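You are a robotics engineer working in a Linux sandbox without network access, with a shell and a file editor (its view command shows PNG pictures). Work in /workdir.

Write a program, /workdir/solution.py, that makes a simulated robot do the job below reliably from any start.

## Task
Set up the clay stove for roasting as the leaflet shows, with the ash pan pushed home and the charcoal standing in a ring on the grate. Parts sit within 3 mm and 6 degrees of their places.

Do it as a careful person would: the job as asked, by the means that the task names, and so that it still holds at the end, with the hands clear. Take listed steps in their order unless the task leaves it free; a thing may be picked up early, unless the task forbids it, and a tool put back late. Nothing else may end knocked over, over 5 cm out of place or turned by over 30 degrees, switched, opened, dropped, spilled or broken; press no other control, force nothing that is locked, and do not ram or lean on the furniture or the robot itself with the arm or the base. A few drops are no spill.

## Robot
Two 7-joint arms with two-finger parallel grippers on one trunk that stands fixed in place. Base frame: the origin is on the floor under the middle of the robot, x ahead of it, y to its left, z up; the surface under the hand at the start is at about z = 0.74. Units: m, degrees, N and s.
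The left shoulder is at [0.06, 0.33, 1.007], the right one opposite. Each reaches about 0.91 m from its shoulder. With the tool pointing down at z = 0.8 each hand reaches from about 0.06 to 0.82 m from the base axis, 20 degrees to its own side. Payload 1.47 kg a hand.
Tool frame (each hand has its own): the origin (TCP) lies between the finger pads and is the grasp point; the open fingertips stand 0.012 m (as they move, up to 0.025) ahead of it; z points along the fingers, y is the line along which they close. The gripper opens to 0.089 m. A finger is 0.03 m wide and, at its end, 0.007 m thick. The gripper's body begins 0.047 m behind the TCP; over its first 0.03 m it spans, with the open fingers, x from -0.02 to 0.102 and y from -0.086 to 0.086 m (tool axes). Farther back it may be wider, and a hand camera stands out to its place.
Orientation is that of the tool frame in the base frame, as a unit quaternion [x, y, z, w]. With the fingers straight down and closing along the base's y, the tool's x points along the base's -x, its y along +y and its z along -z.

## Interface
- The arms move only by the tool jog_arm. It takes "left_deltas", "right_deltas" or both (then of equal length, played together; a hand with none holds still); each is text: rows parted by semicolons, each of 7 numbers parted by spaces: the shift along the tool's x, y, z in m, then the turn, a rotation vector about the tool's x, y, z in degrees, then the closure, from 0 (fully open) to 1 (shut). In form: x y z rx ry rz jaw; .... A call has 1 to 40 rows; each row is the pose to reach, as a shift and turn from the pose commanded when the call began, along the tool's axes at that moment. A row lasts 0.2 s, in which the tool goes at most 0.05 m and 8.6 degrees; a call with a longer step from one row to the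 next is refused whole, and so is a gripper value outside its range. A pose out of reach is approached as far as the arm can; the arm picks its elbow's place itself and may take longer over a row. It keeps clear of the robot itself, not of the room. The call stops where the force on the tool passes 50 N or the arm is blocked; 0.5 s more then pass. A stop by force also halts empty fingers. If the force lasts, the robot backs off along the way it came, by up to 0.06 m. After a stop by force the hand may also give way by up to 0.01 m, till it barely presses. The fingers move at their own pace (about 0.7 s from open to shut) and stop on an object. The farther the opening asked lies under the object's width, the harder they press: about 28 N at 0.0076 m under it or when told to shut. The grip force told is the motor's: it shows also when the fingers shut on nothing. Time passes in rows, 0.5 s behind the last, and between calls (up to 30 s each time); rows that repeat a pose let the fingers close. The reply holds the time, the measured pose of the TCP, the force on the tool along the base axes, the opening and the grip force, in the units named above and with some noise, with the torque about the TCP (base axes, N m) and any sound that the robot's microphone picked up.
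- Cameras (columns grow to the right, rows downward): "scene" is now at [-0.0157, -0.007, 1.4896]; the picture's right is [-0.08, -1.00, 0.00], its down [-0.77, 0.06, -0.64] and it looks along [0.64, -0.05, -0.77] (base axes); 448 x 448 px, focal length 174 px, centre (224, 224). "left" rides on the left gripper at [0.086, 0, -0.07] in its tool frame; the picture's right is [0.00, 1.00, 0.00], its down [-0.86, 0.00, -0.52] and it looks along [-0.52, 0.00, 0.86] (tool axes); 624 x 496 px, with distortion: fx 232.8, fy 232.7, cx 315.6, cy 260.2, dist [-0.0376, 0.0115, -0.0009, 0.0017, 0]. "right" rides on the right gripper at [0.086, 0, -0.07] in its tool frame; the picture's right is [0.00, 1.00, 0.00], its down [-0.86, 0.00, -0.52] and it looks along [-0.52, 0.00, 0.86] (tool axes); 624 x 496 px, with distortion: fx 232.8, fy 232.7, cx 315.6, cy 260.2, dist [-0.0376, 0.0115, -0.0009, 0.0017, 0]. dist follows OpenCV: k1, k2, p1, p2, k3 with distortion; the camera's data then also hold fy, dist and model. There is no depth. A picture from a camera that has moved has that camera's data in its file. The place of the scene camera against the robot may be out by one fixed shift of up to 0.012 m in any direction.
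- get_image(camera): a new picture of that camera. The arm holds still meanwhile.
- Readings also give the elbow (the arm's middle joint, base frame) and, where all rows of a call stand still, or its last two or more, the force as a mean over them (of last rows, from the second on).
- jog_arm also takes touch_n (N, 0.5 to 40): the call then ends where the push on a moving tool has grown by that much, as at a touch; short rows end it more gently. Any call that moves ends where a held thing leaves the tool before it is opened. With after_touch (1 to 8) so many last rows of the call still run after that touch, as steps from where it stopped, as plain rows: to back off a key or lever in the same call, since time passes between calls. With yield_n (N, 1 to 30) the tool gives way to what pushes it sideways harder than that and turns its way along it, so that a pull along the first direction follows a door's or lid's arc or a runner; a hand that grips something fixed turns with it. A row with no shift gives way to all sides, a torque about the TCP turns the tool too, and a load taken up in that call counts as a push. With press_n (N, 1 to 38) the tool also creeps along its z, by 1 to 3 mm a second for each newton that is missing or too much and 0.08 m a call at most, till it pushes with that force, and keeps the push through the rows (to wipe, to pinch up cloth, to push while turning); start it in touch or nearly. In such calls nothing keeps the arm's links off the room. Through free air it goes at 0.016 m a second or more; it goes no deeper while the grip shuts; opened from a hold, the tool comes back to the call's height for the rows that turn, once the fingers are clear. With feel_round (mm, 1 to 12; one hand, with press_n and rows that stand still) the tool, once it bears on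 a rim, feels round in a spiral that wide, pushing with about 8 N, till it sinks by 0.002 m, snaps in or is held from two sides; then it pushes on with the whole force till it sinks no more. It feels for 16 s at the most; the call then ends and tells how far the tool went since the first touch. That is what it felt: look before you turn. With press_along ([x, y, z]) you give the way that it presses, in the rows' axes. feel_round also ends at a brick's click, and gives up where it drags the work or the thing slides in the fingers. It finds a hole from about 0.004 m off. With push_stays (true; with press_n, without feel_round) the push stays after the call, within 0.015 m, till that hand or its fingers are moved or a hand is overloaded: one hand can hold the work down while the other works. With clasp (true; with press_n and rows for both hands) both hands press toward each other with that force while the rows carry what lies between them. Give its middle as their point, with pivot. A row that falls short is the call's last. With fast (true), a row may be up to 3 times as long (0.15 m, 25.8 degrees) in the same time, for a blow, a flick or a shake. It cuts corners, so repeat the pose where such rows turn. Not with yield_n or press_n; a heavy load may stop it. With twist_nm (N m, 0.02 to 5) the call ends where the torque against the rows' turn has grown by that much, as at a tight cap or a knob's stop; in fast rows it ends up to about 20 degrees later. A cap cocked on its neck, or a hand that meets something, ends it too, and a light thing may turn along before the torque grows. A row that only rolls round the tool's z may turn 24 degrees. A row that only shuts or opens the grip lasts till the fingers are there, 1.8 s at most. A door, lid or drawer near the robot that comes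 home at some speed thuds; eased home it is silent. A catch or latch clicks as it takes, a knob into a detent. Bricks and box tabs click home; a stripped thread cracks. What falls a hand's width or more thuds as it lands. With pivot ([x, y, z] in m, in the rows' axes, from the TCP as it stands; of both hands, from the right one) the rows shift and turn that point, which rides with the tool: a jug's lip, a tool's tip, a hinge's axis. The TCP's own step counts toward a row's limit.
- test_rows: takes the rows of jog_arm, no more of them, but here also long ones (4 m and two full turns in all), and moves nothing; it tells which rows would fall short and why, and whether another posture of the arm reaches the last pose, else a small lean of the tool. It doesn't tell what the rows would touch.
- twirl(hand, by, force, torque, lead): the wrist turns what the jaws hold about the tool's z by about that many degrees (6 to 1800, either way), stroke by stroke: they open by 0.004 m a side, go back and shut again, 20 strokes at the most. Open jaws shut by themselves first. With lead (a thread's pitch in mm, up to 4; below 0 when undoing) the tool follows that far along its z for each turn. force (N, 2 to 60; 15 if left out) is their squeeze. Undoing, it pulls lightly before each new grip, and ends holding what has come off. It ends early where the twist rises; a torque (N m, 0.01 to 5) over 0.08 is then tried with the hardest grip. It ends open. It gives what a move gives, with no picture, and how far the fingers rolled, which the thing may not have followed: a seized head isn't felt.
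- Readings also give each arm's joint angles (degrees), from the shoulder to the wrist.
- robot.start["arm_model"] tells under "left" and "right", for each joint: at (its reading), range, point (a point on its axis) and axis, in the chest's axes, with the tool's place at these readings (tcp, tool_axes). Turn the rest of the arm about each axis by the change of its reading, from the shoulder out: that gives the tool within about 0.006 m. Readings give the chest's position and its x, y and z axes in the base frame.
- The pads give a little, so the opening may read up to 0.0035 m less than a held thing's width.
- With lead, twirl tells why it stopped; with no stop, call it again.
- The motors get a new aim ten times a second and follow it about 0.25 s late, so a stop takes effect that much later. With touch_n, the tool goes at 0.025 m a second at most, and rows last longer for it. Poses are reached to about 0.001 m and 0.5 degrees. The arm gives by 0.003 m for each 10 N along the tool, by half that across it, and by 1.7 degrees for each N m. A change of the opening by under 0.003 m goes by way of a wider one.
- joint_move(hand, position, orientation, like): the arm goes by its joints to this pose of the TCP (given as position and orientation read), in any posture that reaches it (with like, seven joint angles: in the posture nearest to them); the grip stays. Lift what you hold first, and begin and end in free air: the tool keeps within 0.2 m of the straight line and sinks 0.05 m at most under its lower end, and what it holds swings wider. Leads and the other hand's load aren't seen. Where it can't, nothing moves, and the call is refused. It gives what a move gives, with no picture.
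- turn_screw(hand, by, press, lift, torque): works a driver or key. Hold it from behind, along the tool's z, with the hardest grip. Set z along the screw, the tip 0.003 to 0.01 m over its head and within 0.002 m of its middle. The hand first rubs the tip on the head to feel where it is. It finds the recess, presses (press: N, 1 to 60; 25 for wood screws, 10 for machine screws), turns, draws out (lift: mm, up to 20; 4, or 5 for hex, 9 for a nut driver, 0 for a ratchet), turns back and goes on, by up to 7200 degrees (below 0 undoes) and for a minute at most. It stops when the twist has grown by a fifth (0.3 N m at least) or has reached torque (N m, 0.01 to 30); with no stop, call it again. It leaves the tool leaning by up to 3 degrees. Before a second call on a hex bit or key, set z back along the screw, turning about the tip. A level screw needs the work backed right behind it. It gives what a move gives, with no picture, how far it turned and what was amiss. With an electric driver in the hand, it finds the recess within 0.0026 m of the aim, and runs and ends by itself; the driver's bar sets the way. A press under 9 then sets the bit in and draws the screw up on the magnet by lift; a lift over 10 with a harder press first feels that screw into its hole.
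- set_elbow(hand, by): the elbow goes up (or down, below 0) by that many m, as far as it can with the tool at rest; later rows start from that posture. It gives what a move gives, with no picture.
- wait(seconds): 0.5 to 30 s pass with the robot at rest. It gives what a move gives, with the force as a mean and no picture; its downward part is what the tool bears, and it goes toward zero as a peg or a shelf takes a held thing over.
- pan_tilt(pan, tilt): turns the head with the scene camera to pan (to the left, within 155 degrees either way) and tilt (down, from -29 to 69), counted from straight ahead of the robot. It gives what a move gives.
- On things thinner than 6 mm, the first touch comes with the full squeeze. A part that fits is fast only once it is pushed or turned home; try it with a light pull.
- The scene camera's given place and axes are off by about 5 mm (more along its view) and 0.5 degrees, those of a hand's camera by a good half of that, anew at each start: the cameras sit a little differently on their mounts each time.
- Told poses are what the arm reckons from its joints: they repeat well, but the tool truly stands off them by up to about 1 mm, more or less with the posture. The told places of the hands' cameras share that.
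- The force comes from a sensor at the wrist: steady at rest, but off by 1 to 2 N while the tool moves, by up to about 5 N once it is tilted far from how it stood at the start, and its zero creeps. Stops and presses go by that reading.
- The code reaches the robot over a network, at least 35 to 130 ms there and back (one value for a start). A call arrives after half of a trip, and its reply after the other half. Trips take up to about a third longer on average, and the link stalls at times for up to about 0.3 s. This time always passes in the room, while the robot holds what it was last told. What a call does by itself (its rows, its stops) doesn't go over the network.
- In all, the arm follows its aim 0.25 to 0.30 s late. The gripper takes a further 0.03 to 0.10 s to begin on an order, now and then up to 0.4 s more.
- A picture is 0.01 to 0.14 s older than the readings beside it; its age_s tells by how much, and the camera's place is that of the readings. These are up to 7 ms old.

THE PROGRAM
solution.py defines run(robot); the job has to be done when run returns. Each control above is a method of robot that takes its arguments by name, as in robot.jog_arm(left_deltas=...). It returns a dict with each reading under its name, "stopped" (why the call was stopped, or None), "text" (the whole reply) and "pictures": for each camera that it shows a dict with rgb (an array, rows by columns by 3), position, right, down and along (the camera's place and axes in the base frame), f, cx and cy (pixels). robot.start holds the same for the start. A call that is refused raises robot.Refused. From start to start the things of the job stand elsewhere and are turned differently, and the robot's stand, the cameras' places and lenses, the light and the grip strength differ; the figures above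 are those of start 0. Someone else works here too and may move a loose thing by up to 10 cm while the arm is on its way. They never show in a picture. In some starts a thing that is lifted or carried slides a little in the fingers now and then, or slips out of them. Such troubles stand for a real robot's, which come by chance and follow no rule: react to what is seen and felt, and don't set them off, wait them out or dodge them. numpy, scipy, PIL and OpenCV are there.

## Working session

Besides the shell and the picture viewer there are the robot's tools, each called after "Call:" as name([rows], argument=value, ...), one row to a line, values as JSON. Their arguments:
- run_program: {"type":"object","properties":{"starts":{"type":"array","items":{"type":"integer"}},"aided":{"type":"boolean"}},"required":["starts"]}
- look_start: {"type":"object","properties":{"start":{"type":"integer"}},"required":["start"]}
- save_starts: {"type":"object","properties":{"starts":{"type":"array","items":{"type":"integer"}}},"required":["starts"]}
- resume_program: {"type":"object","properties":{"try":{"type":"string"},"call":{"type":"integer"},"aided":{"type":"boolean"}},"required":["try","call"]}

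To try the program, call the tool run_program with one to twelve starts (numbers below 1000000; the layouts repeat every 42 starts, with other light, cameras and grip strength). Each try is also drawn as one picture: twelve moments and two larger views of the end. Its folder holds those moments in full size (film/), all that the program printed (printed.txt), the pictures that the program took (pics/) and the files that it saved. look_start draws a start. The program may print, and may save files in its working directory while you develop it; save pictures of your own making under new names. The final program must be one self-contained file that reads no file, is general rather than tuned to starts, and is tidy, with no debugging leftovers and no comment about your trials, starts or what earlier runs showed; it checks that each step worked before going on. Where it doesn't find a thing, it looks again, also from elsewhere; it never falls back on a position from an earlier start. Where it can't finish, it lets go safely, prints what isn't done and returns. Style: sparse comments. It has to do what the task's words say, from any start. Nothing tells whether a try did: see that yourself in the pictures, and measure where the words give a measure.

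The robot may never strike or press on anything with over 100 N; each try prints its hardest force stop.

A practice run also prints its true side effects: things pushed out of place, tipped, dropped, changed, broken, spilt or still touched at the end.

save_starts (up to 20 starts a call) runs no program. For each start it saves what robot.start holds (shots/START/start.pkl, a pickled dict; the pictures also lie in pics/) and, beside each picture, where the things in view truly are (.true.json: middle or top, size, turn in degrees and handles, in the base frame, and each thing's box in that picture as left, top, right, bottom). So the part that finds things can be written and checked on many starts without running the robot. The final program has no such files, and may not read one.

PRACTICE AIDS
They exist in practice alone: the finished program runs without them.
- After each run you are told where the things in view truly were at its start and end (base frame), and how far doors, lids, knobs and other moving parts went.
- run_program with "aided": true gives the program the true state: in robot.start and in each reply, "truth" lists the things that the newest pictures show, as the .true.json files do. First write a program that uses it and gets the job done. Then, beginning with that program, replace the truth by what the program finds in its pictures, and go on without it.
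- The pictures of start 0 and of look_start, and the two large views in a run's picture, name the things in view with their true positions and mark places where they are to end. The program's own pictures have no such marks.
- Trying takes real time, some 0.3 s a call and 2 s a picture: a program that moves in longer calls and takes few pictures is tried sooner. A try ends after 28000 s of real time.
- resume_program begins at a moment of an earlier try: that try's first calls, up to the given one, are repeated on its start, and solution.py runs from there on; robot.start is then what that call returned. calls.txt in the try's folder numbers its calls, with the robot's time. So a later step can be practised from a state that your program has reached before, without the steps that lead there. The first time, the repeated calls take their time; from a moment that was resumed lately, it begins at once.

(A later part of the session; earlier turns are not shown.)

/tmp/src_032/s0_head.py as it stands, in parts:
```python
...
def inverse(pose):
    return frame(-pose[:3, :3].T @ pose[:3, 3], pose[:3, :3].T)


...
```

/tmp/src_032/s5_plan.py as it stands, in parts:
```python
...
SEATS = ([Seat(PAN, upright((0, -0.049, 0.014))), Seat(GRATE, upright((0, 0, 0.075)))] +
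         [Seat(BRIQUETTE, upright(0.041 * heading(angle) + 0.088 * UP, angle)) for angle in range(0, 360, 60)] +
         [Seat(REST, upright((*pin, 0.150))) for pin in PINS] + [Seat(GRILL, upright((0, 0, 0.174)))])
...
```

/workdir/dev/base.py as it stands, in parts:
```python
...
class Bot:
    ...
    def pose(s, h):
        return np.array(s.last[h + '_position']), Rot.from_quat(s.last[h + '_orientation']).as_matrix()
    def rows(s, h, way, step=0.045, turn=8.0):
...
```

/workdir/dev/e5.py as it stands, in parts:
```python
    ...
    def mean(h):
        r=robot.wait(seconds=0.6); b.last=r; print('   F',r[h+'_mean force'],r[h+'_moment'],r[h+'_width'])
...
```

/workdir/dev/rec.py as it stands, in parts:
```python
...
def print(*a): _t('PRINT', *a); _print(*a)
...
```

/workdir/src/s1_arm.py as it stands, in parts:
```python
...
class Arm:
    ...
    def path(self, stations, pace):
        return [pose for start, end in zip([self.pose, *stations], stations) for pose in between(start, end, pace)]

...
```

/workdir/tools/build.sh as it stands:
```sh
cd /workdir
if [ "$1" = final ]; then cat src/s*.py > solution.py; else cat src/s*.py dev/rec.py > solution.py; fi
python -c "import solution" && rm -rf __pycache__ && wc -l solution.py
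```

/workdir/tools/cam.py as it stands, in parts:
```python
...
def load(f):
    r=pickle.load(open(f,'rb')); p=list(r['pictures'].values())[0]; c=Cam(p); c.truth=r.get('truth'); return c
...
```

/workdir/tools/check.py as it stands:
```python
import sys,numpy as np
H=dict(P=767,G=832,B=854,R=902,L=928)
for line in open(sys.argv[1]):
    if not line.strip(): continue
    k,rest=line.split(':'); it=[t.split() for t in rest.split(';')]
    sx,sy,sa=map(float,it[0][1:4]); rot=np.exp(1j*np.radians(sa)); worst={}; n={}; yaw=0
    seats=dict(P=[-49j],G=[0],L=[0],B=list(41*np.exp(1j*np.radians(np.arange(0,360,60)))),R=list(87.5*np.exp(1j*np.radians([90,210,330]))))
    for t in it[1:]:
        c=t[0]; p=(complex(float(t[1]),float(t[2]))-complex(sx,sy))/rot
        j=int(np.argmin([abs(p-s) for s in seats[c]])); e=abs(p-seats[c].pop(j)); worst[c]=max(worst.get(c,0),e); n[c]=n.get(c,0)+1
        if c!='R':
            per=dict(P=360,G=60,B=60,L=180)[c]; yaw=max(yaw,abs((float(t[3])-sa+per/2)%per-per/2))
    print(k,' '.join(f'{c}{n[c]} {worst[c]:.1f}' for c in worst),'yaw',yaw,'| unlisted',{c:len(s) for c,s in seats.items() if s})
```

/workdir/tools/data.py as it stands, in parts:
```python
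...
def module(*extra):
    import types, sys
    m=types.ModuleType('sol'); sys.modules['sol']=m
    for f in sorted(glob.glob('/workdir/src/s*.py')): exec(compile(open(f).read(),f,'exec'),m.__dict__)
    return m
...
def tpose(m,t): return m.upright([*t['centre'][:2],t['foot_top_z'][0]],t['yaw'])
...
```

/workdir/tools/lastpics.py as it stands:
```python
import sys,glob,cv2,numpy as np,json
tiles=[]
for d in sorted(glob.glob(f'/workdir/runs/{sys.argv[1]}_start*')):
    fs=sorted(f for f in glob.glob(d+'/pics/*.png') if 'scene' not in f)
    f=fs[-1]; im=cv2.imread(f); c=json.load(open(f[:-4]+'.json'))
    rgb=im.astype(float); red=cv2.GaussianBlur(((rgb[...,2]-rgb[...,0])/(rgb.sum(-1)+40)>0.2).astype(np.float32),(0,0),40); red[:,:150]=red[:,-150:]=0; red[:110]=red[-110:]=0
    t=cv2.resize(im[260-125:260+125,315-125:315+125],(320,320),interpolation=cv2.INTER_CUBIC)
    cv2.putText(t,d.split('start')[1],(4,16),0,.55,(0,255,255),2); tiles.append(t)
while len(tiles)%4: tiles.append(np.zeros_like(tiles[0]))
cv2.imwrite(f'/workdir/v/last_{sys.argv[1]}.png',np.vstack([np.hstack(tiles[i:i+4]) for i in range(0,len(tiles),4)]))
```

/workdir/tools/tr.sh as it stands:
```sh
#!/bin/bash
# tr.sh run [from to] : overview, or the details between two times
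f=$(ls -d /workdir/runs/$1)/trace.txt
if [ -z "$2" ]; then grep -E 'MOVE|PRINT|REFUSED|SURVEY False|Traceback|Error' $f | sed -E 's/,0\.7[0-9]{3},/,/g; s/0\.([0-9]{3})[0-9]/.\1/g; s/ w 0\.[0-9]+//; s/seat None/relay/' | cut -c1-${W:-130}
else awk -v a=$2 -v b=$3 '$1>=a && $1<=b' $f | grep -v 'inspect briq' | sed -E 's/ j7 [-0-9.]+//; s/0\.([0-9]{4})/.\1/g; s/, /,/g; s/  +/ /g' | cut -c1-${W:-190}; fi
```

```bash
cd /workdir; bash tools/tr.sh 028_start125 245 279 | cut -c1-170; cat > tools/panx.py <<'EOF'
import sys,glob,pickle,numpy as np
sys.path.insert(0,'/workdir/tools')
from data import *
m=module(); rows=[]
for r in sorted(sum((glob.glob(f'/workdir/runs/{p}*/log.pkl') for p in sys.argv[1:]),[])):
    L=pickle.load(open(r,'rb')); F=L['fits']
    for i,f in enumerate(F):
        if f['who']=='inspect' and f['kind']=='ash pan':
            T=L['views'][f['views'][0]]['truth'] or []; S=[t for t in T if t['name']=='clay stove']; P=[t for t in T if t['name']=='ash pan']
            if S and P:
                d=(m.inverse(tpose(m,S[0]))@tpose(m,P[0]))[:3,3]-m.SEATS[0].pose[:3,3]; e=(m.inverse(f['before'])@f['after'])[:3,3]
                rows.append((d[0],e[0],d[1],e[1])); print(r.split('/')[-2],'true',(d[:2]*1e3).round(1),'seen',(e[:2]*1e3).round(1),round(f['share'],2))
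R=np.array(rows)*1e3; R=R[np.abs(R).max(1)<5]; print(R.mean(0),R.std(0),np.corrcoef(R[:,0],R[:,1])[0,1],np.std(R[:,0]-R[:,1]))
EOF
python tools/panx.py 025 026 027 028 031 032
```

```text
 246.7 #95 slide r [.4303,-.2816,1.0255] w 0.018 F [1.2,0.1,-2.3] M [-0.03,0.16,0.08] 
 247.8 #96 travel r [.4343,-.2196,1.025] w 0.018 F [1.0,0.7,-2.2] M [-0.1,0.13,0.07] 
 255.8 #97 probe r [.4338,-0.22,.8407] w 0.018 F [1.5,0.4,-2.6] M [-0.05,0.2,0.11] 
 258.5 #98 probe r [.4342,-.2191,.7913] w 0.018 F [1.2,0.5,-2.4] M [-0.07,0.16,0.08] 
 261.2 #99 probe r [.4322,-0.172,.7909] w 0.018 F [1.1,0.4,-2.4] M [-0.06,0.13,0.07] 
 262.1 #100 slide r [.4323,-0.174,.7883] w 0.018 F [1.1,0.7,-1.7] M [0.01,0.17,0.09] 
 262.9 #101 slide r [0.432,-.1745,.7912] w 0.018 F [1.3,0.1,-2.6] M [-0.01,0.17,0.08] 
 268.2 #102 probe r [.4279,-.0741,.7907] w 0.018 F [1.3,-0.2,-2.6] M [-0.07,0.14,0.03] TOUCH
 269.1 #103 slide r [.4281,-.0773,.7888] w 0.018 F [1.3,0.4,-2.6] M [-0.06,0.18,0.09] 
 270.0 #104 slide r [0.427,-.0773,.7881] w 0.018 F [1.4,0.2,-2.1] M [-0.01,0.15,0.08] 
 271.1 #105 probe r [.4271,-.0741,.7881] w 0.018 F [1.9,-0.2,-2.1] M [-0.03,0.19,0.06] TOUCH
 272.4 #106 grip r [.4271,-.0741,.7881] w .0252 F [1.3,0.4,-1.7] M [0.07,0.16,0.09] 
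 273.2 #107 slide r [.4273,-.0881,.8146] w .0256 F [0.9,0.7,-1.7] M [0.02,0.1,0.06] 
 275.5 #108 slide r [.4279,-.0886,1.025] w .0256 F [1.2,0.4,-1.6] M [0.06,0.16,0.09] 
 276.8 #109 grip r [.4279,-.0886,1.0254] w .0888 F [1.3,0.4,-1.6] M [0.05,0.17,0.08] 
 278.5 #110 travel r [.4125,.0282,1.0251] w .0888 F [-0.6,0.3,-0.4] M [-0.06,-0.1,0.03] 
 278.5 view 18 r inspect
 278.5 fit see_stove stove (.4216,.0621,.7400,2.8) 0.99 d [0.5,0.9,0.0] 0.1
 278.5 fit inspect ash pan (.4230,.0132,.7540,2.8) 0.79 d [-1.0,0.1,0.0] -0.0
 278.5 MOVE grate left (.7282,.3785,.7450,45.2) -> (.4216,.0621,.8150,-117.2) seat 1 pitch 0 w 0.018 cost 0.4 0.2s
025_start24 true [ 0.3 -0.2] seen [ 1.1 -0. ] 0.8
025_start27 true [ 0.7 -0.7] seen [ 0.7 -0.3] 0.54
025_start32 true [-1.4 -0. ] seen [-1.1  0.1] 0.75
025_start41 true [-1.2 -1.1] seen [-1.3  0.1] 0.8
025_start8 true [-1.6 -0.7] seen [-0.7 -0.1] 0.76
027_start103 true [ 0.5 -1. ] seen [-0.5  0.1] 0.79
027_start105 true [ 0.  -0.7] seen [ 0.1 -0.2] 0.75
027_start111 true [ 11.3 319.2] seen [0. 0.] 0.0
027_start111 true [ 11.3 319.2] seen [0. 0.] 0.0
027_start111 true [ 2.  -0.3] seen [1.1 1.1] 0.79
027_start125 true [-1.5 -1. ] seen [-0.8  0.4] 0.79
027_start2 true [-0.1 -0.5] seen [ 0.4 -1.2] 1.0
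027_start30 true [-1.1 -0. ] seen [-1.1  0.3] 0.75
027_start36 true [ 1.1 -0. ] seen [ 0.1 -0.3] 0.79
027_start37 true [-0.7 -3.5] seen [-0.5 -2.3] 0.83
027_start37 true [-0.3 -1.3] seen [-0.1  0.1] 0.83
027_start94 true [ 0.1 -1.4] seen [0.1 0.2] 0.62
027_start98 true [-1.7 -0.6] seen [-3.   0.6] 0.5
027_start98 true [-1.7 -0.6] seen [-2.8  0.6] 0.46
027_start98 true [-0.9 -0.7] seen [-2.5  0.4] 0.5
028_start125 true [-2.6  0.1] seen [-1.   0.1] 0.79
028_start14 true [-1.4 -0.6] seen [-1.   0.1] 0.67
028_start20 true [ 0.5 -0.6] seen [-0.1 -0.2] 0.79
028_start27 true [ 1.4 -0.8] seen [ 1.4 -0.5] 0.75
028_start60 true [-0.2  0.1] seen [-0.3 -0.5] 0.92
028_start7 true [ 0.3 -1.3] seen [-1.  -0.1] 0.58
031_start23 true [-0.4 -1.1] seen [0.5 0.2] 0.52
031_start35 true [ 1.3 -1.1] seen [ 0.4 -0.2] 0.72
031_start5 true [-1.1 -0. ] seen [-0.6  0.1] 0.79
031_start8 true [-0.2 -0.4] seen [1.1 0.1] 0.76
032_start35 true [ 0.2 -2. ] seen [ 0.2 -1.7] 0.76
032_start8 true [ -74.  -199.6] seen [0. 0.] 0.0
032_start8 true [-201.4  -90.6] seen [0. 0.] 0.0
032_start8 true [-0.4 -0.8] seen [-0.1  0.2] 0.75
[-0.34139162 -0.37783944 -0.76147848 -0.09898962] [1.05433343 1.08192758 0.70740784 0.64727827] 0.7298412850679666 0.7855623725882832
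```

Call:
run_program(starts=[1020,1021,1022,1023,1024,1025,1026,1027,1028,1029,1030,1031])

```text
start 1020: the program ran to its end; ended at 702 s after 329 calls; force stops 0; side effects: none; picture: runs/035_start1020/film.png
truly, at the start (base frame, m): clay stove middle [0.627, -0.1, 0.821], turned -90.0 degrees; ash pan middle [0.624, 0.053, 0.753], turned -98.0 degrees; clay grate middle [0.711, 0.234, 0.762], turned 73.0 degrees; charcoal briquette middle [0.578, 0.286, 0.772], turned 77.0 degrees; charcoal briquette middle [0.433, -0.1, 0.767], turned 94.0 degrees; charcoal briquette middle [0.413, 0.049, 0.767], turned -106.0 degrees; charcoal briquette middle [0.357, 0.23, 0.767], turned -36.0 degrees; charcoal briquette middle [0.626, 0.437, 0.767], turned 42.0 degrees; charcoal briquette middle [0.389, -0.159, 0.767], turned 64.0 degrees; pot rest middle [0.445, -0.536, 0.757], turned -11.0 degrees; pot rest middle [0.495, -0.542, 0.757], turned 160.0 degrees; pot rest middle [0.507, -0.262, 0.752], turned -28.0 degrees; round grill middle [0.669, -0.416, 0.759], turned 89.0 degrees; charcoal tray middle [0.622, 0.225, 0.747], turned -90.0 degrees
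truly, at the end (base frame, m): clay stove middle [0.627, -0.1, 0.821], turned -90.0 degrees; ash pan middle [0.578, -0.102, 0.767], turned -90.0 degrees; charcoal briquette middle [0.627, -0.058, 0.854], turned 90.0 degrees; charcoal briquette middle [0.662, -0.079, 0.854], turned 150.0 degrees; charcoal briquette middle [0.627, -0.142, 0.854], turned -150.0 degrees; charcoal briquette middle [0.663, -0.121, 0.854], turned 150.0 degrees; pot rest middle [0.715, -0.1, 0.902], turned -106.0 degrees; pot rest middle [0.583, -0.177, 0.902], turned 180.0 degrees; round grill middle [0.627, -0.1, 0.928], turned -90.0 degrees
The stove is set up.

start 1021: the program ran to its end; ended at 652 s after 317 calls; force stops 0; side effects: none; picture: runs/035_start1021/film.png
truly, at the start (base frame, m): clay stove middle [0.567, -0.054, 0.821], turned -180.0 degrees; ash pan middle [0.8, -0.009, 0.753], turned 104.0 degrees; clay grate middle [0.738, 0.317, 0.762], turned 180.0 degrees; charcoal briquette middle [0.577, 0.283, 0.772], turned -133.0 degrees; charcoal briquette middle [0.844, 0.464, 0.767], turned -66.0 degrees; charcoal briquette middle [0.802, 0.092, 0.767], turned 28.0 degrees; charcoal briquette middle [0.567, 0.373, 0.772], turned -52.0 degrees; charcoal briquette middle [0.459, 0.122, 0.767], turned 78.0 degrees; charcoal briquette middle [0.602, 0.095, 0.767], turned -31.0 degrees; pot rest middle [0.67, -0.183, 0.752], turned -81.0 degrees; pot rest middle [0.555, -0.394, 0.757], turned 87.0 degrees; pot rest middle [0.45, -0.329, 0.752], turned 41.0 degrees; round grill middle [0.701, -0.367, 0.759], turned -92.0 degrees
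truly, at the end (base frame, m): clay stove middle [0.538, -0.04, 0.821], turned -166.0 degrees; ash pan middle [0.526, 0.008, 0.767], turned -166.0 degrees; clay grate middle [0.537, -0.039, 0.832], turned 134.0 degrees; charcoal briquette middle [0.509, -0.009, 0.854], turned 14.0 degrees; charcoal briquette middle [0.527, -0.08, 0.854], turned -46.0 degrees; charcoal briquette middle [0.566, -0.07, 0.854], turned -46.0 degrees; charcoal briquette middle [0.577, -0.03, 0.854], turned -46.0 degrees; charcoal briquette middle [0.549, 0.0, 0.854], turned -106.0 degrees; charcoal briquette middle [0.497, -0.05, 0.854], turned -47.0 degrees; pot rest middle [0.559, -0.125, 0.902], turned 74.0 degrees; pot rest middle [0.601, 0.02, 0.902], turned -57.0 degrees; pot rest middle [0.453, -0.015, 0.902], turned 157.0 degrees; round grill middle [0.539, -0.04, 0.928], turned 14.0 degrees
Looking again, as the fingers missed the briquette.
The stove is set up.

start 1022: the program ran to its end; ended at 599 s after 307 calls; force stops 0; side effects: none; picture: runs/035_start1022/film.png
truly, at the start (base frame, m): clay stove middle [0.569, -0.02, 0.821], turned -54.0 degrees; ash pan middle [0.691, 0.192, 0.758], turned -90.0 degrees; clay grate middle [0.707, 0.339, 0.762], turned -150.0 degrees; charcoal briquette middle [0.319, 0.222, 0.767], turned -38.0 degrees; charcoal briquette middle [0.573, 0.353, 0.772], turned -41.0 degrees; charcoal briquette middle [0.608, 0.462, 0.767], turned 6.0 degrees; charcoal briquette middle [0.496, 0.182, 0.772], turned 68.0 degrees; charcoal briquette middle [0.518, 0.252, 0.772], turned -106.0 degrees; pot rest middle [0.681, -0.508, 0.757], turned -136.0 degrees; pot rest middle [0.403, -0.356, 0.752], turned 109.0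 degrees; pot rest middle [0.537, -0.235, 0.757], turned -139.0 degrees; round grill middle [0.644, -0.355, 0.759], turned 88.0 degrees; charcoal tray middle [0.622, 0.276, 0.747], turned -90.0 degrees
truly, at the end (base frame, m): clay stove middle [0.542, -0.014, 0.821], turned -24.0 degrees; ash pan middle [0.52, -0.059, 0.767], turned -23.0 degrees; clay grate middle [0.542, -0.015, 0.832], turned -84.0 degrees; charcoal briquette middle [0.504, 0.002, 0.854], turned 37.0 degrees; charcoal briquette middle [0.546, -0.055, 0.854], turned 36.0 degrees; charcoal briquette middle [0.574, 0.011, 0.854], turned 36.0 degrees; charcoal briquette middle [0.536, 0.027, 0.854], turned 157.0 degrees; charcoal briquette middle [0.508, -0.039, 0.854], turned -144.0 degrees; charcoal briquette middle [0.579, -0.031, 0.854], turned -23.0 degrees; pot rest middle [0.593, -0.084, 0.902], turned 167.0 degrees; pot rest middle [0.454, -0.023, 0.902], turned -142.0 degrees; round grill middle [0.542, -0.014, 0.928], turned 157.0 degrees
Looking again, as the fingers missed the briquette.
The stove is set up.

start 1023: the program ran to its end; ended at 912 s after 485 calls; force stops 0; side effects: none; picture: runs/035_start1023/film.png
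truly, at the start (base frame, m): clay stove middle [0.736, 0.169, 0.821], turned 82.0 degrees; ash pan middle [0.53, 0.044, 0.753], turned -9.0 degrees; clay grate middle [0.71, 0.47, 0.762], turned -90.0 degrees; charcoal briquette middle [0.362, 0.367, 0.767], turned -71.0 degrees; charcoal briquette middle [0.329, 0.441, 0.767], turned 69.0 degrees; charcoal briquette middle [0.745, 0.362, 0.772], turned 27.0 degrees; charcoal briquette middle [0.612, 0.333, 0.772], turned 9.0 degrees; charcoal briquette middle [0.405, 0.307, 0.767], turned 144.0 degrees; charcoal briquette middle [0.55, 0.279, 0.767], turned 31.0 degrees; pot rest middle [0.444, 0.112, 0.752], turned -115.0 degrees; pot rest middle [0.374, 0.015, 0.752], turned 43.0 degrees; pot rest middle [0.339, -0.256, 0.752], turned 158.0 degrees; round grill middle [0.636, -0.186, 0.759], turned 11.0 degrees; grill tray middle [0.606, -0.216, 0.747], turned -91.0 degrees; charcoal tray middle [0.622, 0.425, 0.747], turned -90.0 degrees
truly, at the end (base frame, m): clay stove middle [0.649, 0.15, 0.821], turned 17.0 degrees; ash pan middle [0.664, 0.103, 0.767], turned 17.0 degrees; clay grate middle [0.65, 0.15, 0.832], turned 17.0 degrees; charcoal briquette middle [0.611, 0.138, 0.854], turned -43.0 degrees; charcoal briquette middle [0.68, 0.122, 0.854], turned 17.0 degrees; charcoal briquette middle [0.689, 0.162, 0.854], turned 17.0 degrees; charcoal briquette middle [0.642, 0.11, 0.854], turned -103.0 degrees; charcoal briquette middle [0.659, 0.19, 0.854], turned -163.0 degrees; charcoal briquette middle [0.62, 0.177, 0.854], turned -162.0 degrees; pot rest middle [0.59, 0.086, 0.902], turned -80.0 degrees; pot rest middle [0.623, 0.234, 0.902], turned 162.0 degrees; pot rest middle [0.735, 0.131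, 0.902], turned -67.0 degrees; round grill middle [0.649, 0.149, 0.928], turned 17.0 degrees; red napkin middle [0.482, -0.708, 0.757], its own corners [[0.414, -0.629, 0.741], [0.411, -0.782, 0.741], [0.549, -0.757, 0.741], [0.531, -0.619, 0.743]], 28% lying open
Looking again, as the pot rest did not come down on its place.
Looking again, as the fingers missed the pot rest.
The stove is set up.

start 1024: the program ran to its end; ended at 677 s after 325 calls; force stops 0; side effects: none; picture: runs/035_start1024/film.png
truly, at the start (base frame, m): clay stove middle [0.671, 0.052, 0.821], turned -174.0 degrees; ash pan middle [0.691, 0.342, 0.758], turned -90.0 degrees; clay grate middle [0.71, 0.47, 0.762], turned -90.0 degrees; charcoal briquette middle [0.401, 0.361, 0.767], turned 3.0 degrees; charcoal briquette middle [0.579, 0.606, 0.767], turned 80.0 degrees; charcoal briquette middle [0.577, 0.204, 0.767], turned -151.0 degrees; charcoal briquette middle [0.629, 0.266, 0.767], turned 99.0 degrees; charcoal briquette middle [0.315, 0.332, 0.767], turned 160.0 degrees; charcoal briquette middle [0.427, 0.12, 0.767], turned 127.0 degrees; pot rest middle [0.475, 0.187, 0.752], turned 102.0 degrees; pot rest middle [0.44, -0.017, 0.752], turned 44.0 degrees; pot rest middle [0.513, -0.063, 0.752], turned -37.0 degrees; round grill middle [0.634, -0.257, 0.759], turned -86.0 degrees; grill tray middle [0.589, -0.26, 0.747], turned -86.0 degrees
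truly, at the end (base frame, m): clay stove middle [0.619, 0.096, 0.821], turned -159.0 degrees; ash pan middle [0.602, 0.143, 0.767], turned -159.0 degrees; clay grate middle [0.62, 0.096, 0.832], turned 21.0 degrees; charcoal briquette middle [0.614, 0.056, 0.854], turned 81.0 degrees; charcoal briquette middle [0.586, 0.122, 0.854], turned -159.0 degrees; charcoal briquette middle [0.652, 0.071, 0.854], turned -159.0 degrees; charcoal briquette middle [0.581, 0.082, 0.854], turned -98.0 degrees; charcoal briquette middle [0.658, 0.112, 0.854], turned 141.0 degrees; charcoal briquette middle [0.625, 0.137, 0.854], turned -159.0 degrees; pot rest middle [0.651, 0.015, 0.902], turned -118.0 degrees; pot rest middle [0.674, 0.165, 0.902], turned -53.0 degrees; pot rest middle [0.533, 0.109, 0.902], turned 37.0 degrees; round grill middle [0.62, 0.097, 0.928], turned 21.0 degrees; red napkin middle [0.482, -0.708, 0.757], its own corners [[0.414, -0.629, 0.741], [0.411, -0.782, 0.741], [0.549, -0.757, 0.741], [0.531, -0.619, 0.743]], 28% lying open
Looking again, as the ash pan is not where it was.
The stove is set up.

start 1025: the program ran to its end; ended at 665 s after 341 calls; force stops 0; side effects: none; picture: runs/035_start1025/film.png
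truly, at the start (base frame, m): clay stove middle [0.473, -0.085, 0.821], turned 84.0 degrees; ash pan middle [0.741, 0.192, 0.758], turned -90.0 degrees; clay grate middle [0.74, 0.326, 0.762], turned -27.0 degrees; charcoal briquette middle [0.629, 0.109, 0.767], turned 130.0 degrees; charcoal briquette middle [0.482, 0.361, 0.767], turned -91.0 degrees; charcoal briquette middle [0.83, 0.06, 0.767], turned -54.0 degrees; charcoal briquette middle [0.684, 0.501, 0.767], turned -73.0 degrees; charcoal briquette middle [0.369, 0.143, 0.767], turned 75.0 degrees; charcoal briquette middle [0.465, 0.087, 0.767], turned 168.0 degrees; pot rest middle [0.431, -0.401, 0.752], turned 150.0 degrees; pot rest middle [0.596, -0.566, 0.752], turned 33.0 degrees; pot rest middle [0.442, -0.27, 0.752], turned 163.0 degrees; round grill middle [0.702, -0.372, 0.759], turned 110.0 degrees; grill tray middle [0.672, -0.375, 0.747], turned -90.0 degrees
truly, at the end (base frame, m): clay stove middle [0.492, -0.093, 0.821], turned 31.0 degrees; ash pan middle [0.517, -0.135, 0.767], turned 31.0 degrees; clay grate middle [0.491, -0.093, 0.832], turned 91.0 degrees; charcoal briquette middle [0.456, -0.073, 0.854], turned -89.0 degrees; charcoal briquette middle [0.491, -0.052, 0.854], turned -29.0 degrees; charcoal briquette middle [0.457, -0.115, 0.854], turned -29.0 degrees; charcoal briquette middle [0.527, -0.113, 0.854], turned -89.0 degrees; charcoal briquette middle [0.493, -0.134, 0.854], turned -149.0 degrees; charcoal briquette middle [0.526, -0.072, 0.854], turned -29.0 degrees; pot rest middle [0.45, -0.17, 0.902], turned -96.0 degrees; pot rest middle [0.446, -0.017, 0.902], turned 105.0 degrees; pot rest middle [0.579, -0.091, 0.902], turned 176.0 degrees; round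 grill middle [0.492, -0.093, 0.928], turned -149.0 degrees
Looking again, as the briquette is not where it was.
The stove is set up.

start 1026: the program ran to its end; ended at 1107 s after 587 calls; force stops 0; side effects: none; picture: runs/035_start1026/film.png
truly, at the start (base frame, m): clay stove middle [0.574, -0.081, 0.821], turned 84.0 degrees; ash pan middle [0.619, 0.184, 0.758], turned -98.0 degrees; clay grate middle [0.733, 0.325, 0.762], turned -177.0 degrees; charcoal briquette middle [0.678, 0.457, 0.767], turned -78.0 degrees; charcoal briquette middle [0.408, 0.004, 0.767], turned -142.0 degrees; charcoal briquette middle [0.811, 0.002, 0.767], turned 64.0 degrees; charcoal briquette middle [0.494, 0.068, 0.767], turned 94.0 degrees; charcoal briquette middle [0.361, 0.135, 0.767], turned 111.0 degrees; charcoal briquette middle [0.721, -0.026, 0.767], turned 160.0 degrees; pot rest middle [0.334, -0.272, 0.752], turned -14.0 degrees; pot rest middle [0.372, -0.09, 0.752], turned -60.0 degrees; pot rest middle [0.454, -0.231, 0.752], turned 9.0 degrees; round grill middle [0.62, -0.391, 0.759], turned 115.0 degrees; charcoal tray middle [0.638, 0.266, 0.747], turned -88.0 degrees; grill tray middle [0.615, -0.409, 0.747], turned -90.0 degrees
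truly, at the end (base frame, m): clay stove middle [0.529, -0.056, 0.821], turned 28.0 degrees; ash pan middle [0.552, -0.1, 0.767], turned 28.0 degrees; clay grate middle [0.529, -0.056, 0.832], turned -33.0 degrees; charcoal briquette middle [0.565, -0.078, 0.854], turned -152.0 degrees; charcoal briquette middle [0.494, -0.034, 0.854], turned -93.0 degrees; charcoal briquette middle [0.493, -0.076, 0.854], turned -92.0 degrees; charcoal briquette middle [0.531, -0.015, 0.854], turned -153.0 degrees; charcoal briquette middle [0.565, -0.037, 0.854], turned -152.0 degrees; charcoal briquette middle [0.527, -0.098, 0.854], turned 28.0 degrees; pot rest middle [0.481, -0.13, 0.902], turned 119.0 degrees; pot rest middle [0.488, 0.022, 0.902], turned 90.0 degrees; pot rest middle [0.617, -0.06, 0.902], turned 161.0 degrees; round grill middle [0.53, -0.056, 0.928], turned -153.0 degrees
Looking again, as the briquette is not where it was.
The stove is set up.

start 1027: the program ran to its end; ended at 665 s after 326 calls; force stops 0; side effects: none; picture: runs/035_start1027/film.png
truly, at the start (base frame, m): clay stove middle [0.666, -0.052, 0.821], turned 12.0 degrees; ash pan middle [0.751, 0.186, 0.758], turned 76.0 degrees; clay grate middle [0.774, 0.327, 0.762], turned -90.0 degrees; charcoal briquette middle [0.615, 0.105, 0.767], turned 36.0 degrees; charcoal briquette middle [0.608, 0.364, 0.772], turned 114.0 degrees; charcoal briquette middle [0.452, 0.378, 0.767], turned -110.0 degrees; charcoal briquette middle [0.495, -0.007, 0.767], turned 94.0 degrees; charcoal briquette middle [0.596, 0.499, 0.767], turned 86.0 degrees; charcoal briquette middle [0.553, 0.247, 0.772], turned 173.0 degrees; pot rest middle [0.426, -0.1, 0.752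], turned -132.0 degrees; pot rest middle [0.42, -0.278, 0.752], turned 2.0 degrees; pot rest middle [0.578, -0.431, 0.757], turned 115.0 degrees; round grill middle [0.717, -0.375, 0.759], turned -90.0 degrees
truly, at the end (base frame, m): clay stove middle [0.54, -0.035, 0.821], turned 11.0 degrees; ash pan middle [0.549, -0.083, 0.767], turned 11.0 degrees; clay grate middle [0.54, -0.035, 0.832], turned 131.0 degrees; charcoal briquette middle [0.5, -0.042, 0.854], turned 11.0 degrees; charcoal briquette middle [0.581, -0.027, 0.854], turned 131.0 degrees; charcoal briquette middle [0.513, -0.003, 0.854], turned -169.0 degrees; charcoal briquette middle [0.554, 0.004, 0.854], turned -109.0 degrees; charcoal briquette middle [0.527, -0.073, 0.854], turned 131.0 degrees; charcoal briquette middle [0.567, -0.065, 0.854], turned -109.0 degrees; pot rest middle [0.524, 0.052, 0.902], turned 20.0 degrees; pot rest middle [0.473, -0.093, 0.902], turned 32.0 degrees; pot rest middle [0.623, -0.063, 0.902], turned -56.0 degrees; round grill middle [0.541, -0.034, 0.928], turned 11.0 degrees
Looking again, as the fingers missed the briquette.
The stove is set up.

start 1028: the program ran to its end; ended at 693 s after 339 calls; force stops 0; side effects: none; picture: runs/035_start1028/film.png
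truly, at the start (base frame, m): clay stove middle [0.699, 0.098, 0.821], turned 77.0 degrees; ash pan middle [0.691, 0.292, 0.758], turned -90.0 degrees; clay grate middle [0.69, 0.422, 0.762], turned 175.0 degrees; charcoal briquette middle [0.504, 0.192, 0.767], turned 138.0 degrees; charcoal briquette middle [0.413, 0.037, 0.767], turned -78.0 degrees; charcoal briquette middle [0.435, 0.199, 0.767], turned 18.0 degrees; charcoal briquette middle [0.401, 0.285, 0.767], turned -137.0 degrees; charcoal briquette middle [0.309, 0.344, 0.767], turned -108.0 degrees; charcoal briquette middle [0.624, 0.54, 0.767], turned 42.0 degrees; pot rest middle [0.348, -0.22, 0.752], turned 39.0 degrees; pot rest middle [0.704, -0.114, 0.752], turned -79.0 degrees; pot rest middle [0.539, -0.469, 0.752], turned 52.0 degrees; round grill middle [0.667, -0.275, 0.759], turned -90.0 degrees; charcoal tray middle [0.622, 0.375, 0.747], turned -90.0 degrees
truly, at the end (base frame, m): clay stove middle [0.622, 0.073, 0.821], turned 15.0 degrees; ash pan middle [0.634, 0.024, 0.767], turned 15.0 degrees; clay grate middle [0.622, 0.073, 0.832], turned -46.0 degrees; charcoal briquette middle [0.582, 0.062, 0.854], turned 74.0 degrees; charcoal briquette middle [0.633, 0.113, 0.854], turned 15.0 degrees; charcoal briquette middle [0.651, 0.044, 0.854], turned 15.0 degrees; charcoal briquette middle [0.593, 0.102, 0.854], turned 15.0 degrees; charcoal briquette middle [0.662, 0.084, 0.854], turned -105.0 degrees; charcoal briquette middle [0.611, 0.033, 0.854], turned 74.0 degrees; pot rest middle [0.6, 0.158, 0.902], turned 175.0 degrees; pot rest middle [0.56, 0.011, 0.902], turned -62.0 degrees; round grill middle [0.623, 0.072, 0.928], turned 15.0 degrees
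The stove is set up.

start 1029: the program ran to its end; ended at 932 s after 457 calls; force stops 0; side effects: none; picture: runs/035_start1029/film.png
truly, at the start (base frame, m): clay stove middle [0.624, 0.009, 0.821], turned -91.0 degrees; ash pan middle [0.691, 0.242, 0.758], turned -90.0 degrees; clay grate middle [0.71, 0.37, 0.762], turned -90.0 degrees; charcoal briquette middle [0.578, 0.538, 0.767], turned 86.0 degrees; charcoal briquette middle [0.813, 0.096, 0.767], turned 14.0 degrees; charcoal briquette middle [0.693, 0.49, 0.767], turned -122.0 degrees; charcoal briquette middle [0.547, 0.31, 0.772], turned -179.0 degrees; charcoal briquette middle [0.506, 0.536, 0.767], turned -178.0 degrees; charcoal briquette middle [0.467, 0.103, 0.767], turned -129.0 degrees; pot rest middle [0.624, -0.144, 0.752], turned -17.0 degrees; pot rest middle [0.531, -0.134, 0.752], turned -118.0 degrees; pot rest middle [0.464, -0.492, 0.752], turned 23.0 degrees; round grill middle [0.646, -0.308, 0.759], turned -90.0 degrees; grill tray middle [0.601, -0.309, 0.747], turned -90.0 degrees
truly, at the end (base frame, m): clay stove middle [0.547, 0.028, 0.821], turned -159.0 degrees; ash pan middle [0.529, 0.075, 0.767], turned -159.0 degrees; clay grate middle [0.547, 0.028, 0.832], turned 81.0 degrees; charcoal briquette middle [0.515, 0.053, 0.854], turned -159.0 degrees; charcoal briquette middle [0.508, 0.014, 0.854], turned -99.0 degrees; charcoal briquette middle [0.54, -0.013, 0.854], turned -39.0 degrees; charcoal briquette middle [0.553, 0.069, 0.854], turned -159.0 degrees; charcoal briquette middle [0.585, 0.043, 0.854], turned -159.0 degrees; charcoal briquette middle [0.578, 0.002, 0.854], turned 21.0 degrees; pot rest middle [0.578,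 -0.054, 0.902], turned -179.0 degrees; pot rest middle [0.46, 0.043, 0.902], turned -18.0 degrees; round grill middle [0.547, 0.028, 0.928], turned 21.0 degrees
Looking again, as the briquette did not come down on its place.
Looking again, as a thing slipped out of the left hand.
Looking again, as a thing slipped out of the left hand.
Looking again, as the ash pan is not where it was.
The stove is set up.

start 1030: the program ran to its end; ended at 579 s after 279 calls; force stops 0; side effects: none; picture: runs/035_start1030/film.png
truly, at the start (base frame, m): clay stove middle [0.693, 0.119, 0.821], turned 165.0 degrees; ash pan middle [0.741, 0.342, 0.758], turned -90.0 degrees; clay grate middle [0.633, 0.481, 0.762], turned -116.0 degrees; charcoal briquette middle [0.526, 0.146, 0.767], turned -180.0 degrees; charcoal briquette middle [0.451, 0.557, 0.767], turned 160.0 degrees; charcoal briquette middle [0.419, 0.284, 0.767], turned -147.0 degrees; charcoal briquette middle [0.419, 0.35, 0.767], turned 14.0 degrees; charcoal briquette middle [0.462, 0.139, 0.767], turned 34.0 degrees; charcoal briquette middle [0.409, 0.414, 0.767], turned 2.0 degrees; pot rest middle [0.446, -0.179, 0.752], turned 178.0 degrees; pot rest middle [0.436, -0.056, 0.752], turned -133.0 degrees; pot rest middle [0.39, -0.218, 0.752], turned 173.0 degrees; round grill middle [0.717, -0.225, 0.759], turned -90.0 degrees
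truly, at the end (base frame, m): clay stove middle [0.617, 0.11, 0.821], turned 178.0 degrees; ash pan middle [0.619, 0.16, 0.767], turned 178.0 degrees; clay grate middle [0.617, 0.11, 0.832], turned -2.0 degrees; charcoal briquette middle [0.597, 0.076, 0.854], turned -2.0 degrees; charcoal briquette middle [0.659, 0.109, 0.854], turned 118.0 degrees; charcoal briquette middle [0.6, 0.147, 0.854], turned -62.0 degrees; charcoal briquette middle [0.637, 0.074, 0.854], turned 58.0 degrees; charcoal briquette middle [0.64, 0.145, 0.854], turned 118.0 degrees; charcoal briquette middle [0.577, 0.112, 0.854], turned 178.0 degrees; pot rest middle [0.614, 0.022, 0.902], turned -85.0 degrees; pot rest middle [0.543, 0.157, 0.902], turned 104.0 degrees; pot rest middle [0.696, 0.152, 0.902], turned -53.0 degrees; round grill middle [0.618, 0.11, 0.928], turned 177.0 degrees
The stove is set up.

start 1031: the program ran to its end; ended at 529 s after 262 calls; force stops 0; side effects: none; picture: runs/035_start1031/film.png
truly, at the start (base frame, m): clay stove middle [0.619, 0.1, 0.821], turned -93.0 degrees; ash pan middle [0.691, 0.342, 0.758], turned -90.0 degrees; clay grate middle [0.679, 0.48, 0.762], turned 17.0 degrees; charcoal briquette middle [0.537, 0.259, 0.767], turned 9.0 degrees; charcoal briquette middle [0.605, 0.615, 0.767], turned -9.0 degrees; charcoal briquette middle [0.527, 0.417, 0.772], turned 106.0 degrees; charcoal briquette middle [0.613, 0.245, 0.767], turned -99.0 degrees; charcoal briquette middle [0.367, 0.164, 0.767], turned -63.0 degrees; charcoal briquette middle [0.391, 0.463, 0.767], turned -147.0 degrees; pot rest middle [0.682, -0.06, 0.752], turned -5.0 degrees; pot rest middle [0.477, -0.02, 0.752], turned -173.0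 degrees; pot rest middle [0.379, -0.159, 0.752], turned -151.0 degrees; round grill middle [0.667, -0.225, 0.759], turned -90.0 degrees; charcoal tray middle [0.622, 0.425, 0.747], turned -90.0 degrees
truly, at the end (base frame, m): clay stove middle [0.619, 0.1, 0.821], turned -93.0 degrees; ash pan middle [0.569, 0.103, 0.767], turned -93.0 degrees; clay grate middle [0.618, 0.099, 0.832], turned 27.0 degrees; charcoal briquette middle [0.616, 0.059, 0.854], turned -33.0 degrees; charcoal briquette middle [0.653, 0.077, 0.854], turned -93.0 degrees; charcoal briquette middle [0.654, 0.118, 0.854], turned -153.0 degrees; charcoal briquette middle [0.62, 0.14, 0.854], turned 27.0 degrees; charcoal briquette middle [0.583, 0.122, 0.854], turned 27.0 degrees; charcoal briquette middle [0.582, 0.082, 0.854], turned -153.0 degrees; pot rest middle [0.571, 0.026, 0.902], turned 3.0 degrees; pot rest middle [0.579, 0.179, 0.902], turned -127.0 degrees; pot rest middle [0.706, 0.095, 0.902], turned -26.0 degrees; round grill middle [0.618, 0.1, 0.928], turned 87.0 degrees; red napkin middle [0.483, -0.708, 0.757], its own corners [[0.414, -0.629, 0.741], [0.411, -0.782, 0.741], [0.55, -0.757, 0.741], [0.531, -0.619, 0.743]], 28% lying open
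The stove is set up.
```

```bash
cd /workdir; cat > /tmp/e35 <<'EOF'
1020: S 627 -100 -90; P 578 -102 -90; B 627 -58 90; B 662 -79 150; B 627 -142 -150; B 663 -121 150; R 715 -100; R 583 -177; L 627 -100 -90
1021: S 538 -40 -166; P 526 8 -166; G 537 -39 134; B 509 -9 14; B 527 -80 -46; B 566 -70 -46; B 577 -30 -46; B 549 0 -106; B 497 -50 -47; R 559 -125; R 601 20; R 453 -15; L 539 -40 14
1022: S 542 -14 -24; P 520 -59 -23; G 542 -15 -84; B 504 2 37; B 546 -55 36; B 574 11 36; B 536 27 157; B 508 -39 -144; B 579 -31 -23; R 593 -84; R 454 -23; L 542 -14 157
1023: S 649 150 17; P 664 103 17; G 650 150 17; B 611 138 -43; B 680 122 17; B 689 162 17; B 642 110 -103; B 659 190 -163; B 620 177 -162; R 590 86; R 623 234; R 735 131; L 649 149 17
1024: S 619 96 -159; P 602 143 -159; G 620 96 21; B 614 56 81; B 586 122 -159; B 652 71 -159; B 581 82 -98; B 658 112 141; B 625 137 -159; R 651 15; R 674 165; R 533 109; L 620 97 21
1025: S 492 -93 31; P 517 -135 31; G 491 -93 91; B 456 -73 -89; B 491 -52 -29; B 457 -115 -29; B 527 -113 -89; B 493 -134 -149; B 526 -72 -29; R 450 -170; R 446 -17; R 579 -91; L 492 -93 -149
1026: S 529 -56 28; P 552 -100 28; G 529 -56 -33; B 565 -78 -152; B 494 -34 -93; B 493 -76 -92; B 531 -15 -153; B 565 -37 -152; B 527 -98 28; R 481 -130; R 488 22; R 617 -60; L 530 -56 -153
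1027: S 540 -35 11; P 549 -83 11; G 540 -35 131; B 500 -42 11; B 581 -27 131; B 513 -3 -169; B 554 4 -109; B 527 -73 131; B 567 -65 -109; R 524 52; R 473 -93; R 623 -63; L 541 -34 11
1028: S 622 73 15; P 634 24 15; G 622 73 -46; B 582 62 74; B 633 113 15; B 651 44 15; B 593 102 15; B 662 84 -105; B 611 33 74; R 600 158; R 560 11; L 623 72 15
1029: S 547 28 -159; P 529 75 -159; G 547 28 81; B 515 53 -159; B 508 14 -99; B 540 -13 -39; B 553 69 -159; B 585 43 -159; B 578 2 21; R 578 -54; R 460 43; L 547 28 21
1030: S 617 110 178; P 619 160 178; G 617 110 -2; B 597 76 -2; B 659 109 118; B 600 147 -62; B 637 74 58; B 640 145 118; B 577 112 178; R 614 22; R 543 157; R 696 152; L 618 110 177
1031: S 619 100 -93; P 569 103 -93; G 618 99 27; B 616 59 -33; B 653 77 -93; B 654 118 -153; B 620 140 27; B 583 122 27; B 582 82 -153; R 571 26; R 579 179; R 706 95; L 618 100 87
EOF
python tools/check.py /tmp/e35; python tools/lastpics.py 035; cat > tools/sheet.py <<'EOF'
import sys,glob,cv2,numpy as np
d=sys.argv[1]; fs=sorted(f for f in glob.glob(f'/workdir/runs/{d}/pics/*.png') if 'scene' not in f)
lo,hi,step=map(int,sys.argv[2:5]); fs=fs[lo:hi:step]; tiles=[]
for f in fs:
    t=cv2.resize(cv2.imread(f)[60:440,90:540],(213,180),interpolation=cv2.INTER_AREA); cv2.putText(t,f.split('/')[-1][:5],(2,14),0,.5,(0,255,255),1); tiles.append(t)
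while len(tiles)%6: tiles.append(np.zeros_like(tiles[0]))
cv2.imwrite('/workdir/v/sheet.png',np.vstack([np.hstack(tiles[i:i+6]) for i in range(0,len(tiles),6)])); print(len(fs))
EOF
ls runs/035_start1026/pics/*.png | wc -l; python tools/sheet.py 035_start1026 9 200 2
```

```text
1020 P1 2.0 B4 1.0 R2 1.2 L1 0.0 yaw 0 | unlisted {'G': 1, 'B': 2, 'R': 1}
1021 P1 0.5 G1 1.4 B6 1.6 R3 1.3 L1 1.0 yaw 1.0 | unlisted {}
1022 P1 2.1 G1 1.0 B6 1.7 R2 1.0 L1 0.0 yaw 1.0 | unlisted {'R': 1}
1023 P1 0.7 G1 1.0 B6 2.2 R3 1.0 L1 1.0 yaw 1.0 | unlisted {}
1024 P1 1.4 G1 1.0 B6 1.5 R3 1.0 L1 1.4 yaw 1.0 | unlisted {}
1025 P1 0.2 G1 1.0 B6 1.1 R3 1.4 L1 0.0 yaw 0 | unlisted {}
1026 P1 0.7 G1 0.0 B6 1.3 R3 1.6 L1 1.0 yaw 1.0 | unlisted {}
1027 P1 0.4 G1 0.0 B6 1.1 R3 1.3 L1 1.4 yaw 0 | unlisted {}
1028 P1 1.8 G1 0.0 B6 0.6 R2 0.8 L1 1.4 yaw 1.0 | unlisted {'R': 1}
1029 P1 1.3 G1 0.0 B6 1.0 R2 1.4 L1 0.0 yaw 0 | unlisted {'R': 1}
1030 P1 1.1 G1 0.0 B6 2.4 R3 2.0 L1 1.0 yaw 1.0 | unlisted {}
1031 P1 1.2 G1 1.4 B6 1.6 R3 1.1 L1 1.0 yaw 0 | unlisted {}
106
48
```

View /workdir/v/last_035.png

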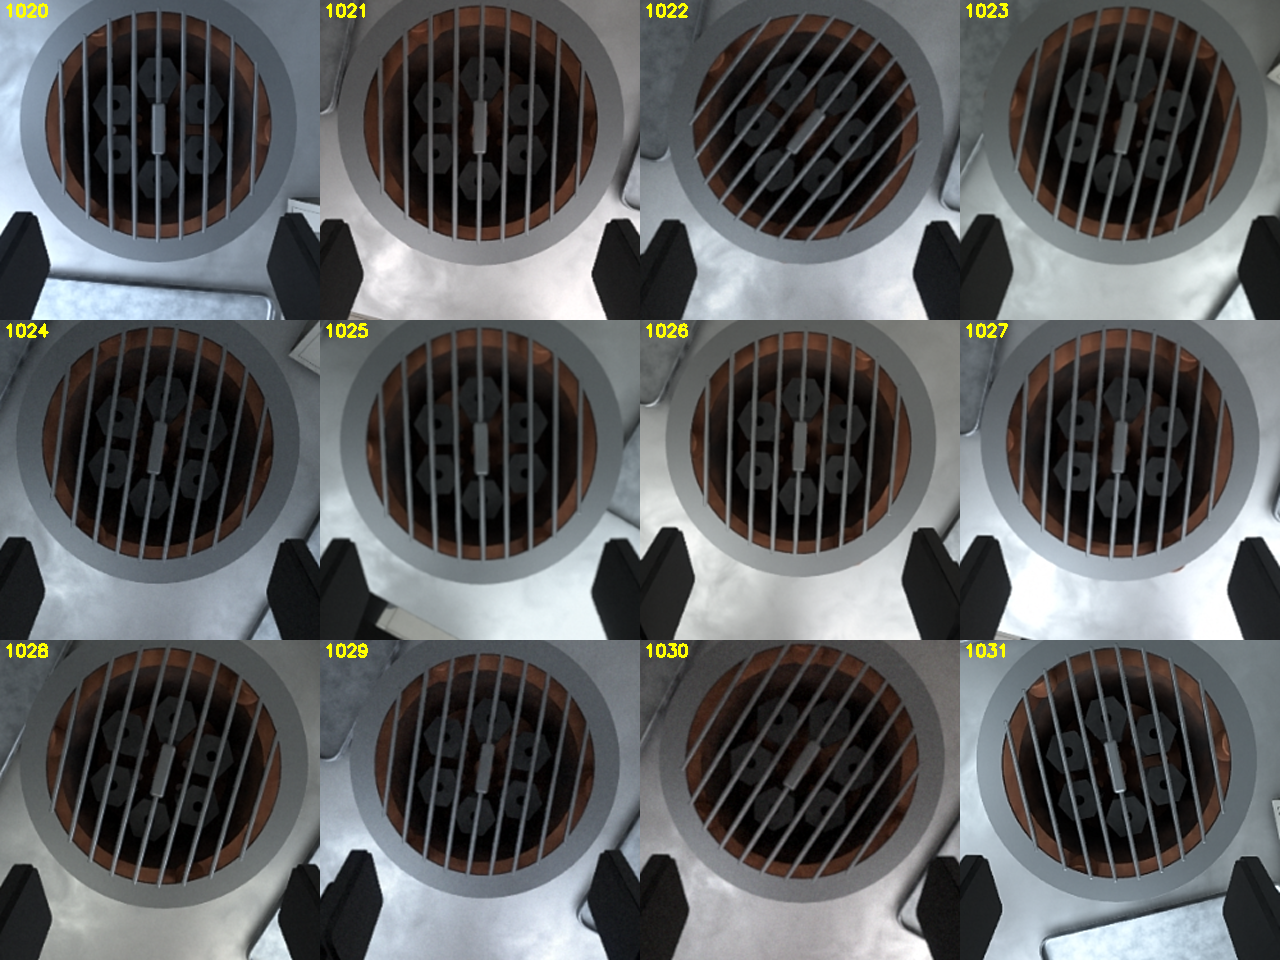

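View /workdir/v/sheet.png

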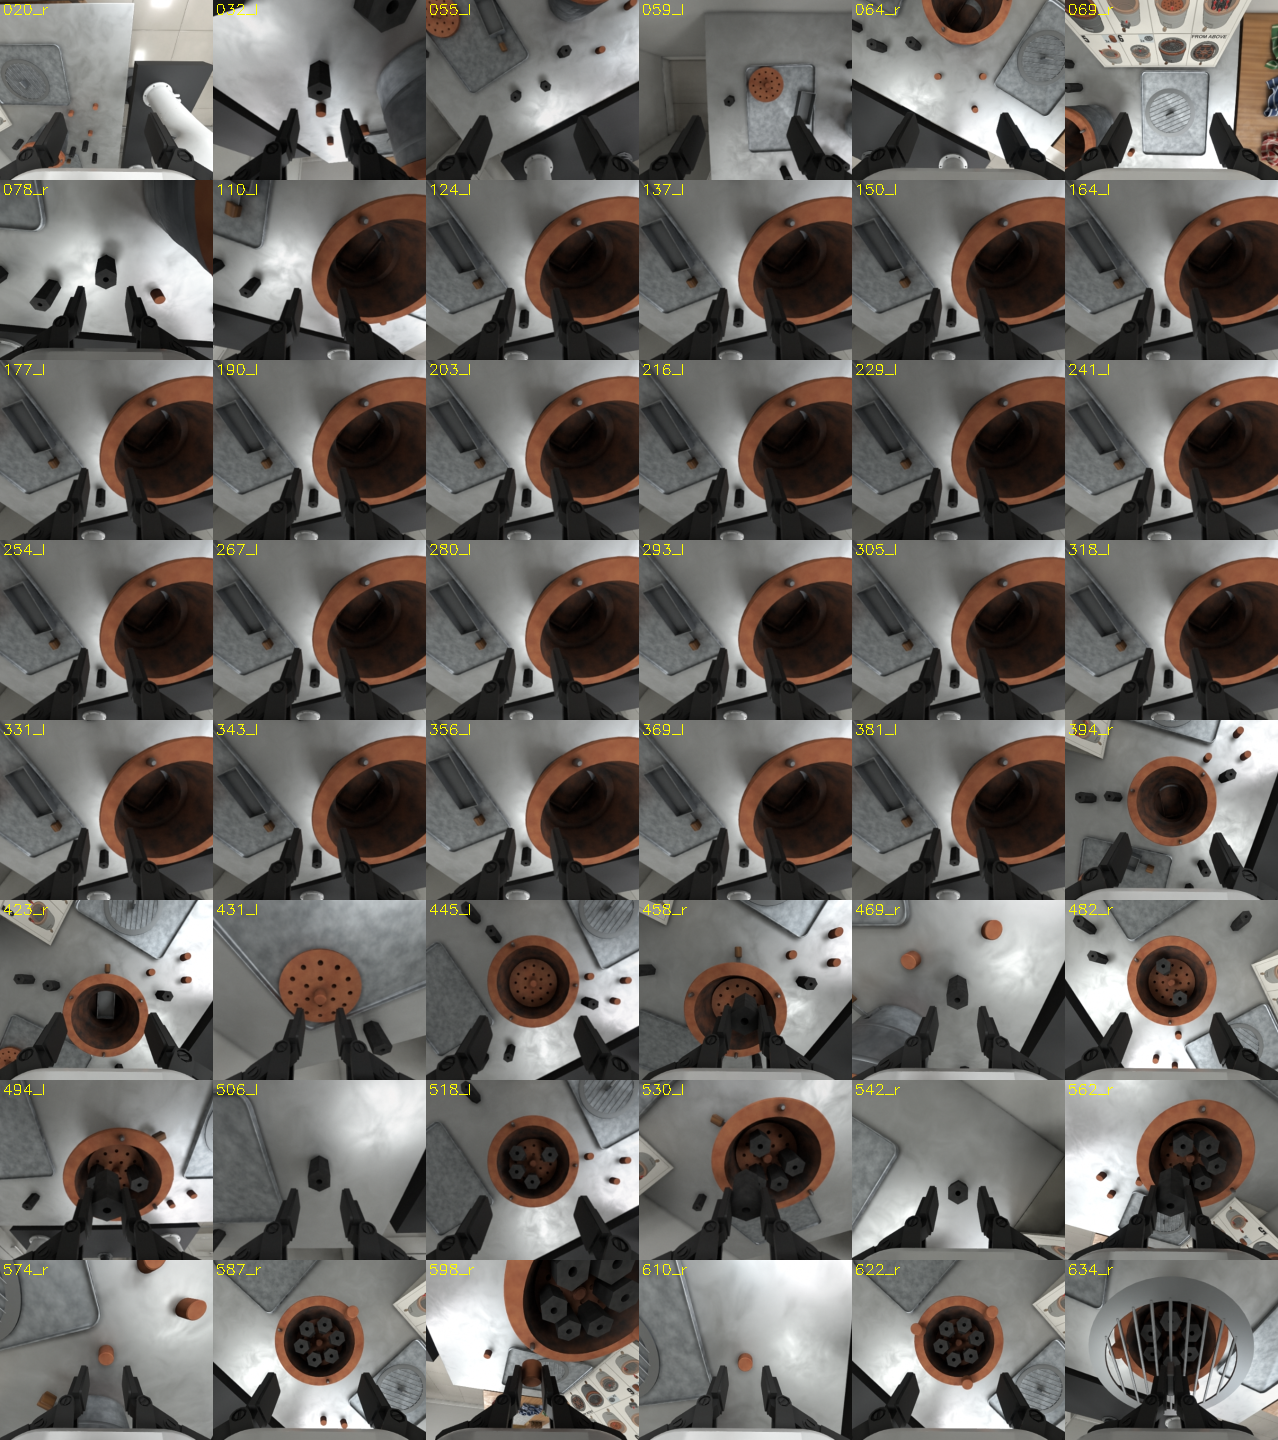

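```bash
cd /workdir; cp solution.py /tmp/final_v1.py; cp -r src /tmp/src_v1; bash tools/build.sh
```

```text
1909 solution.py
```

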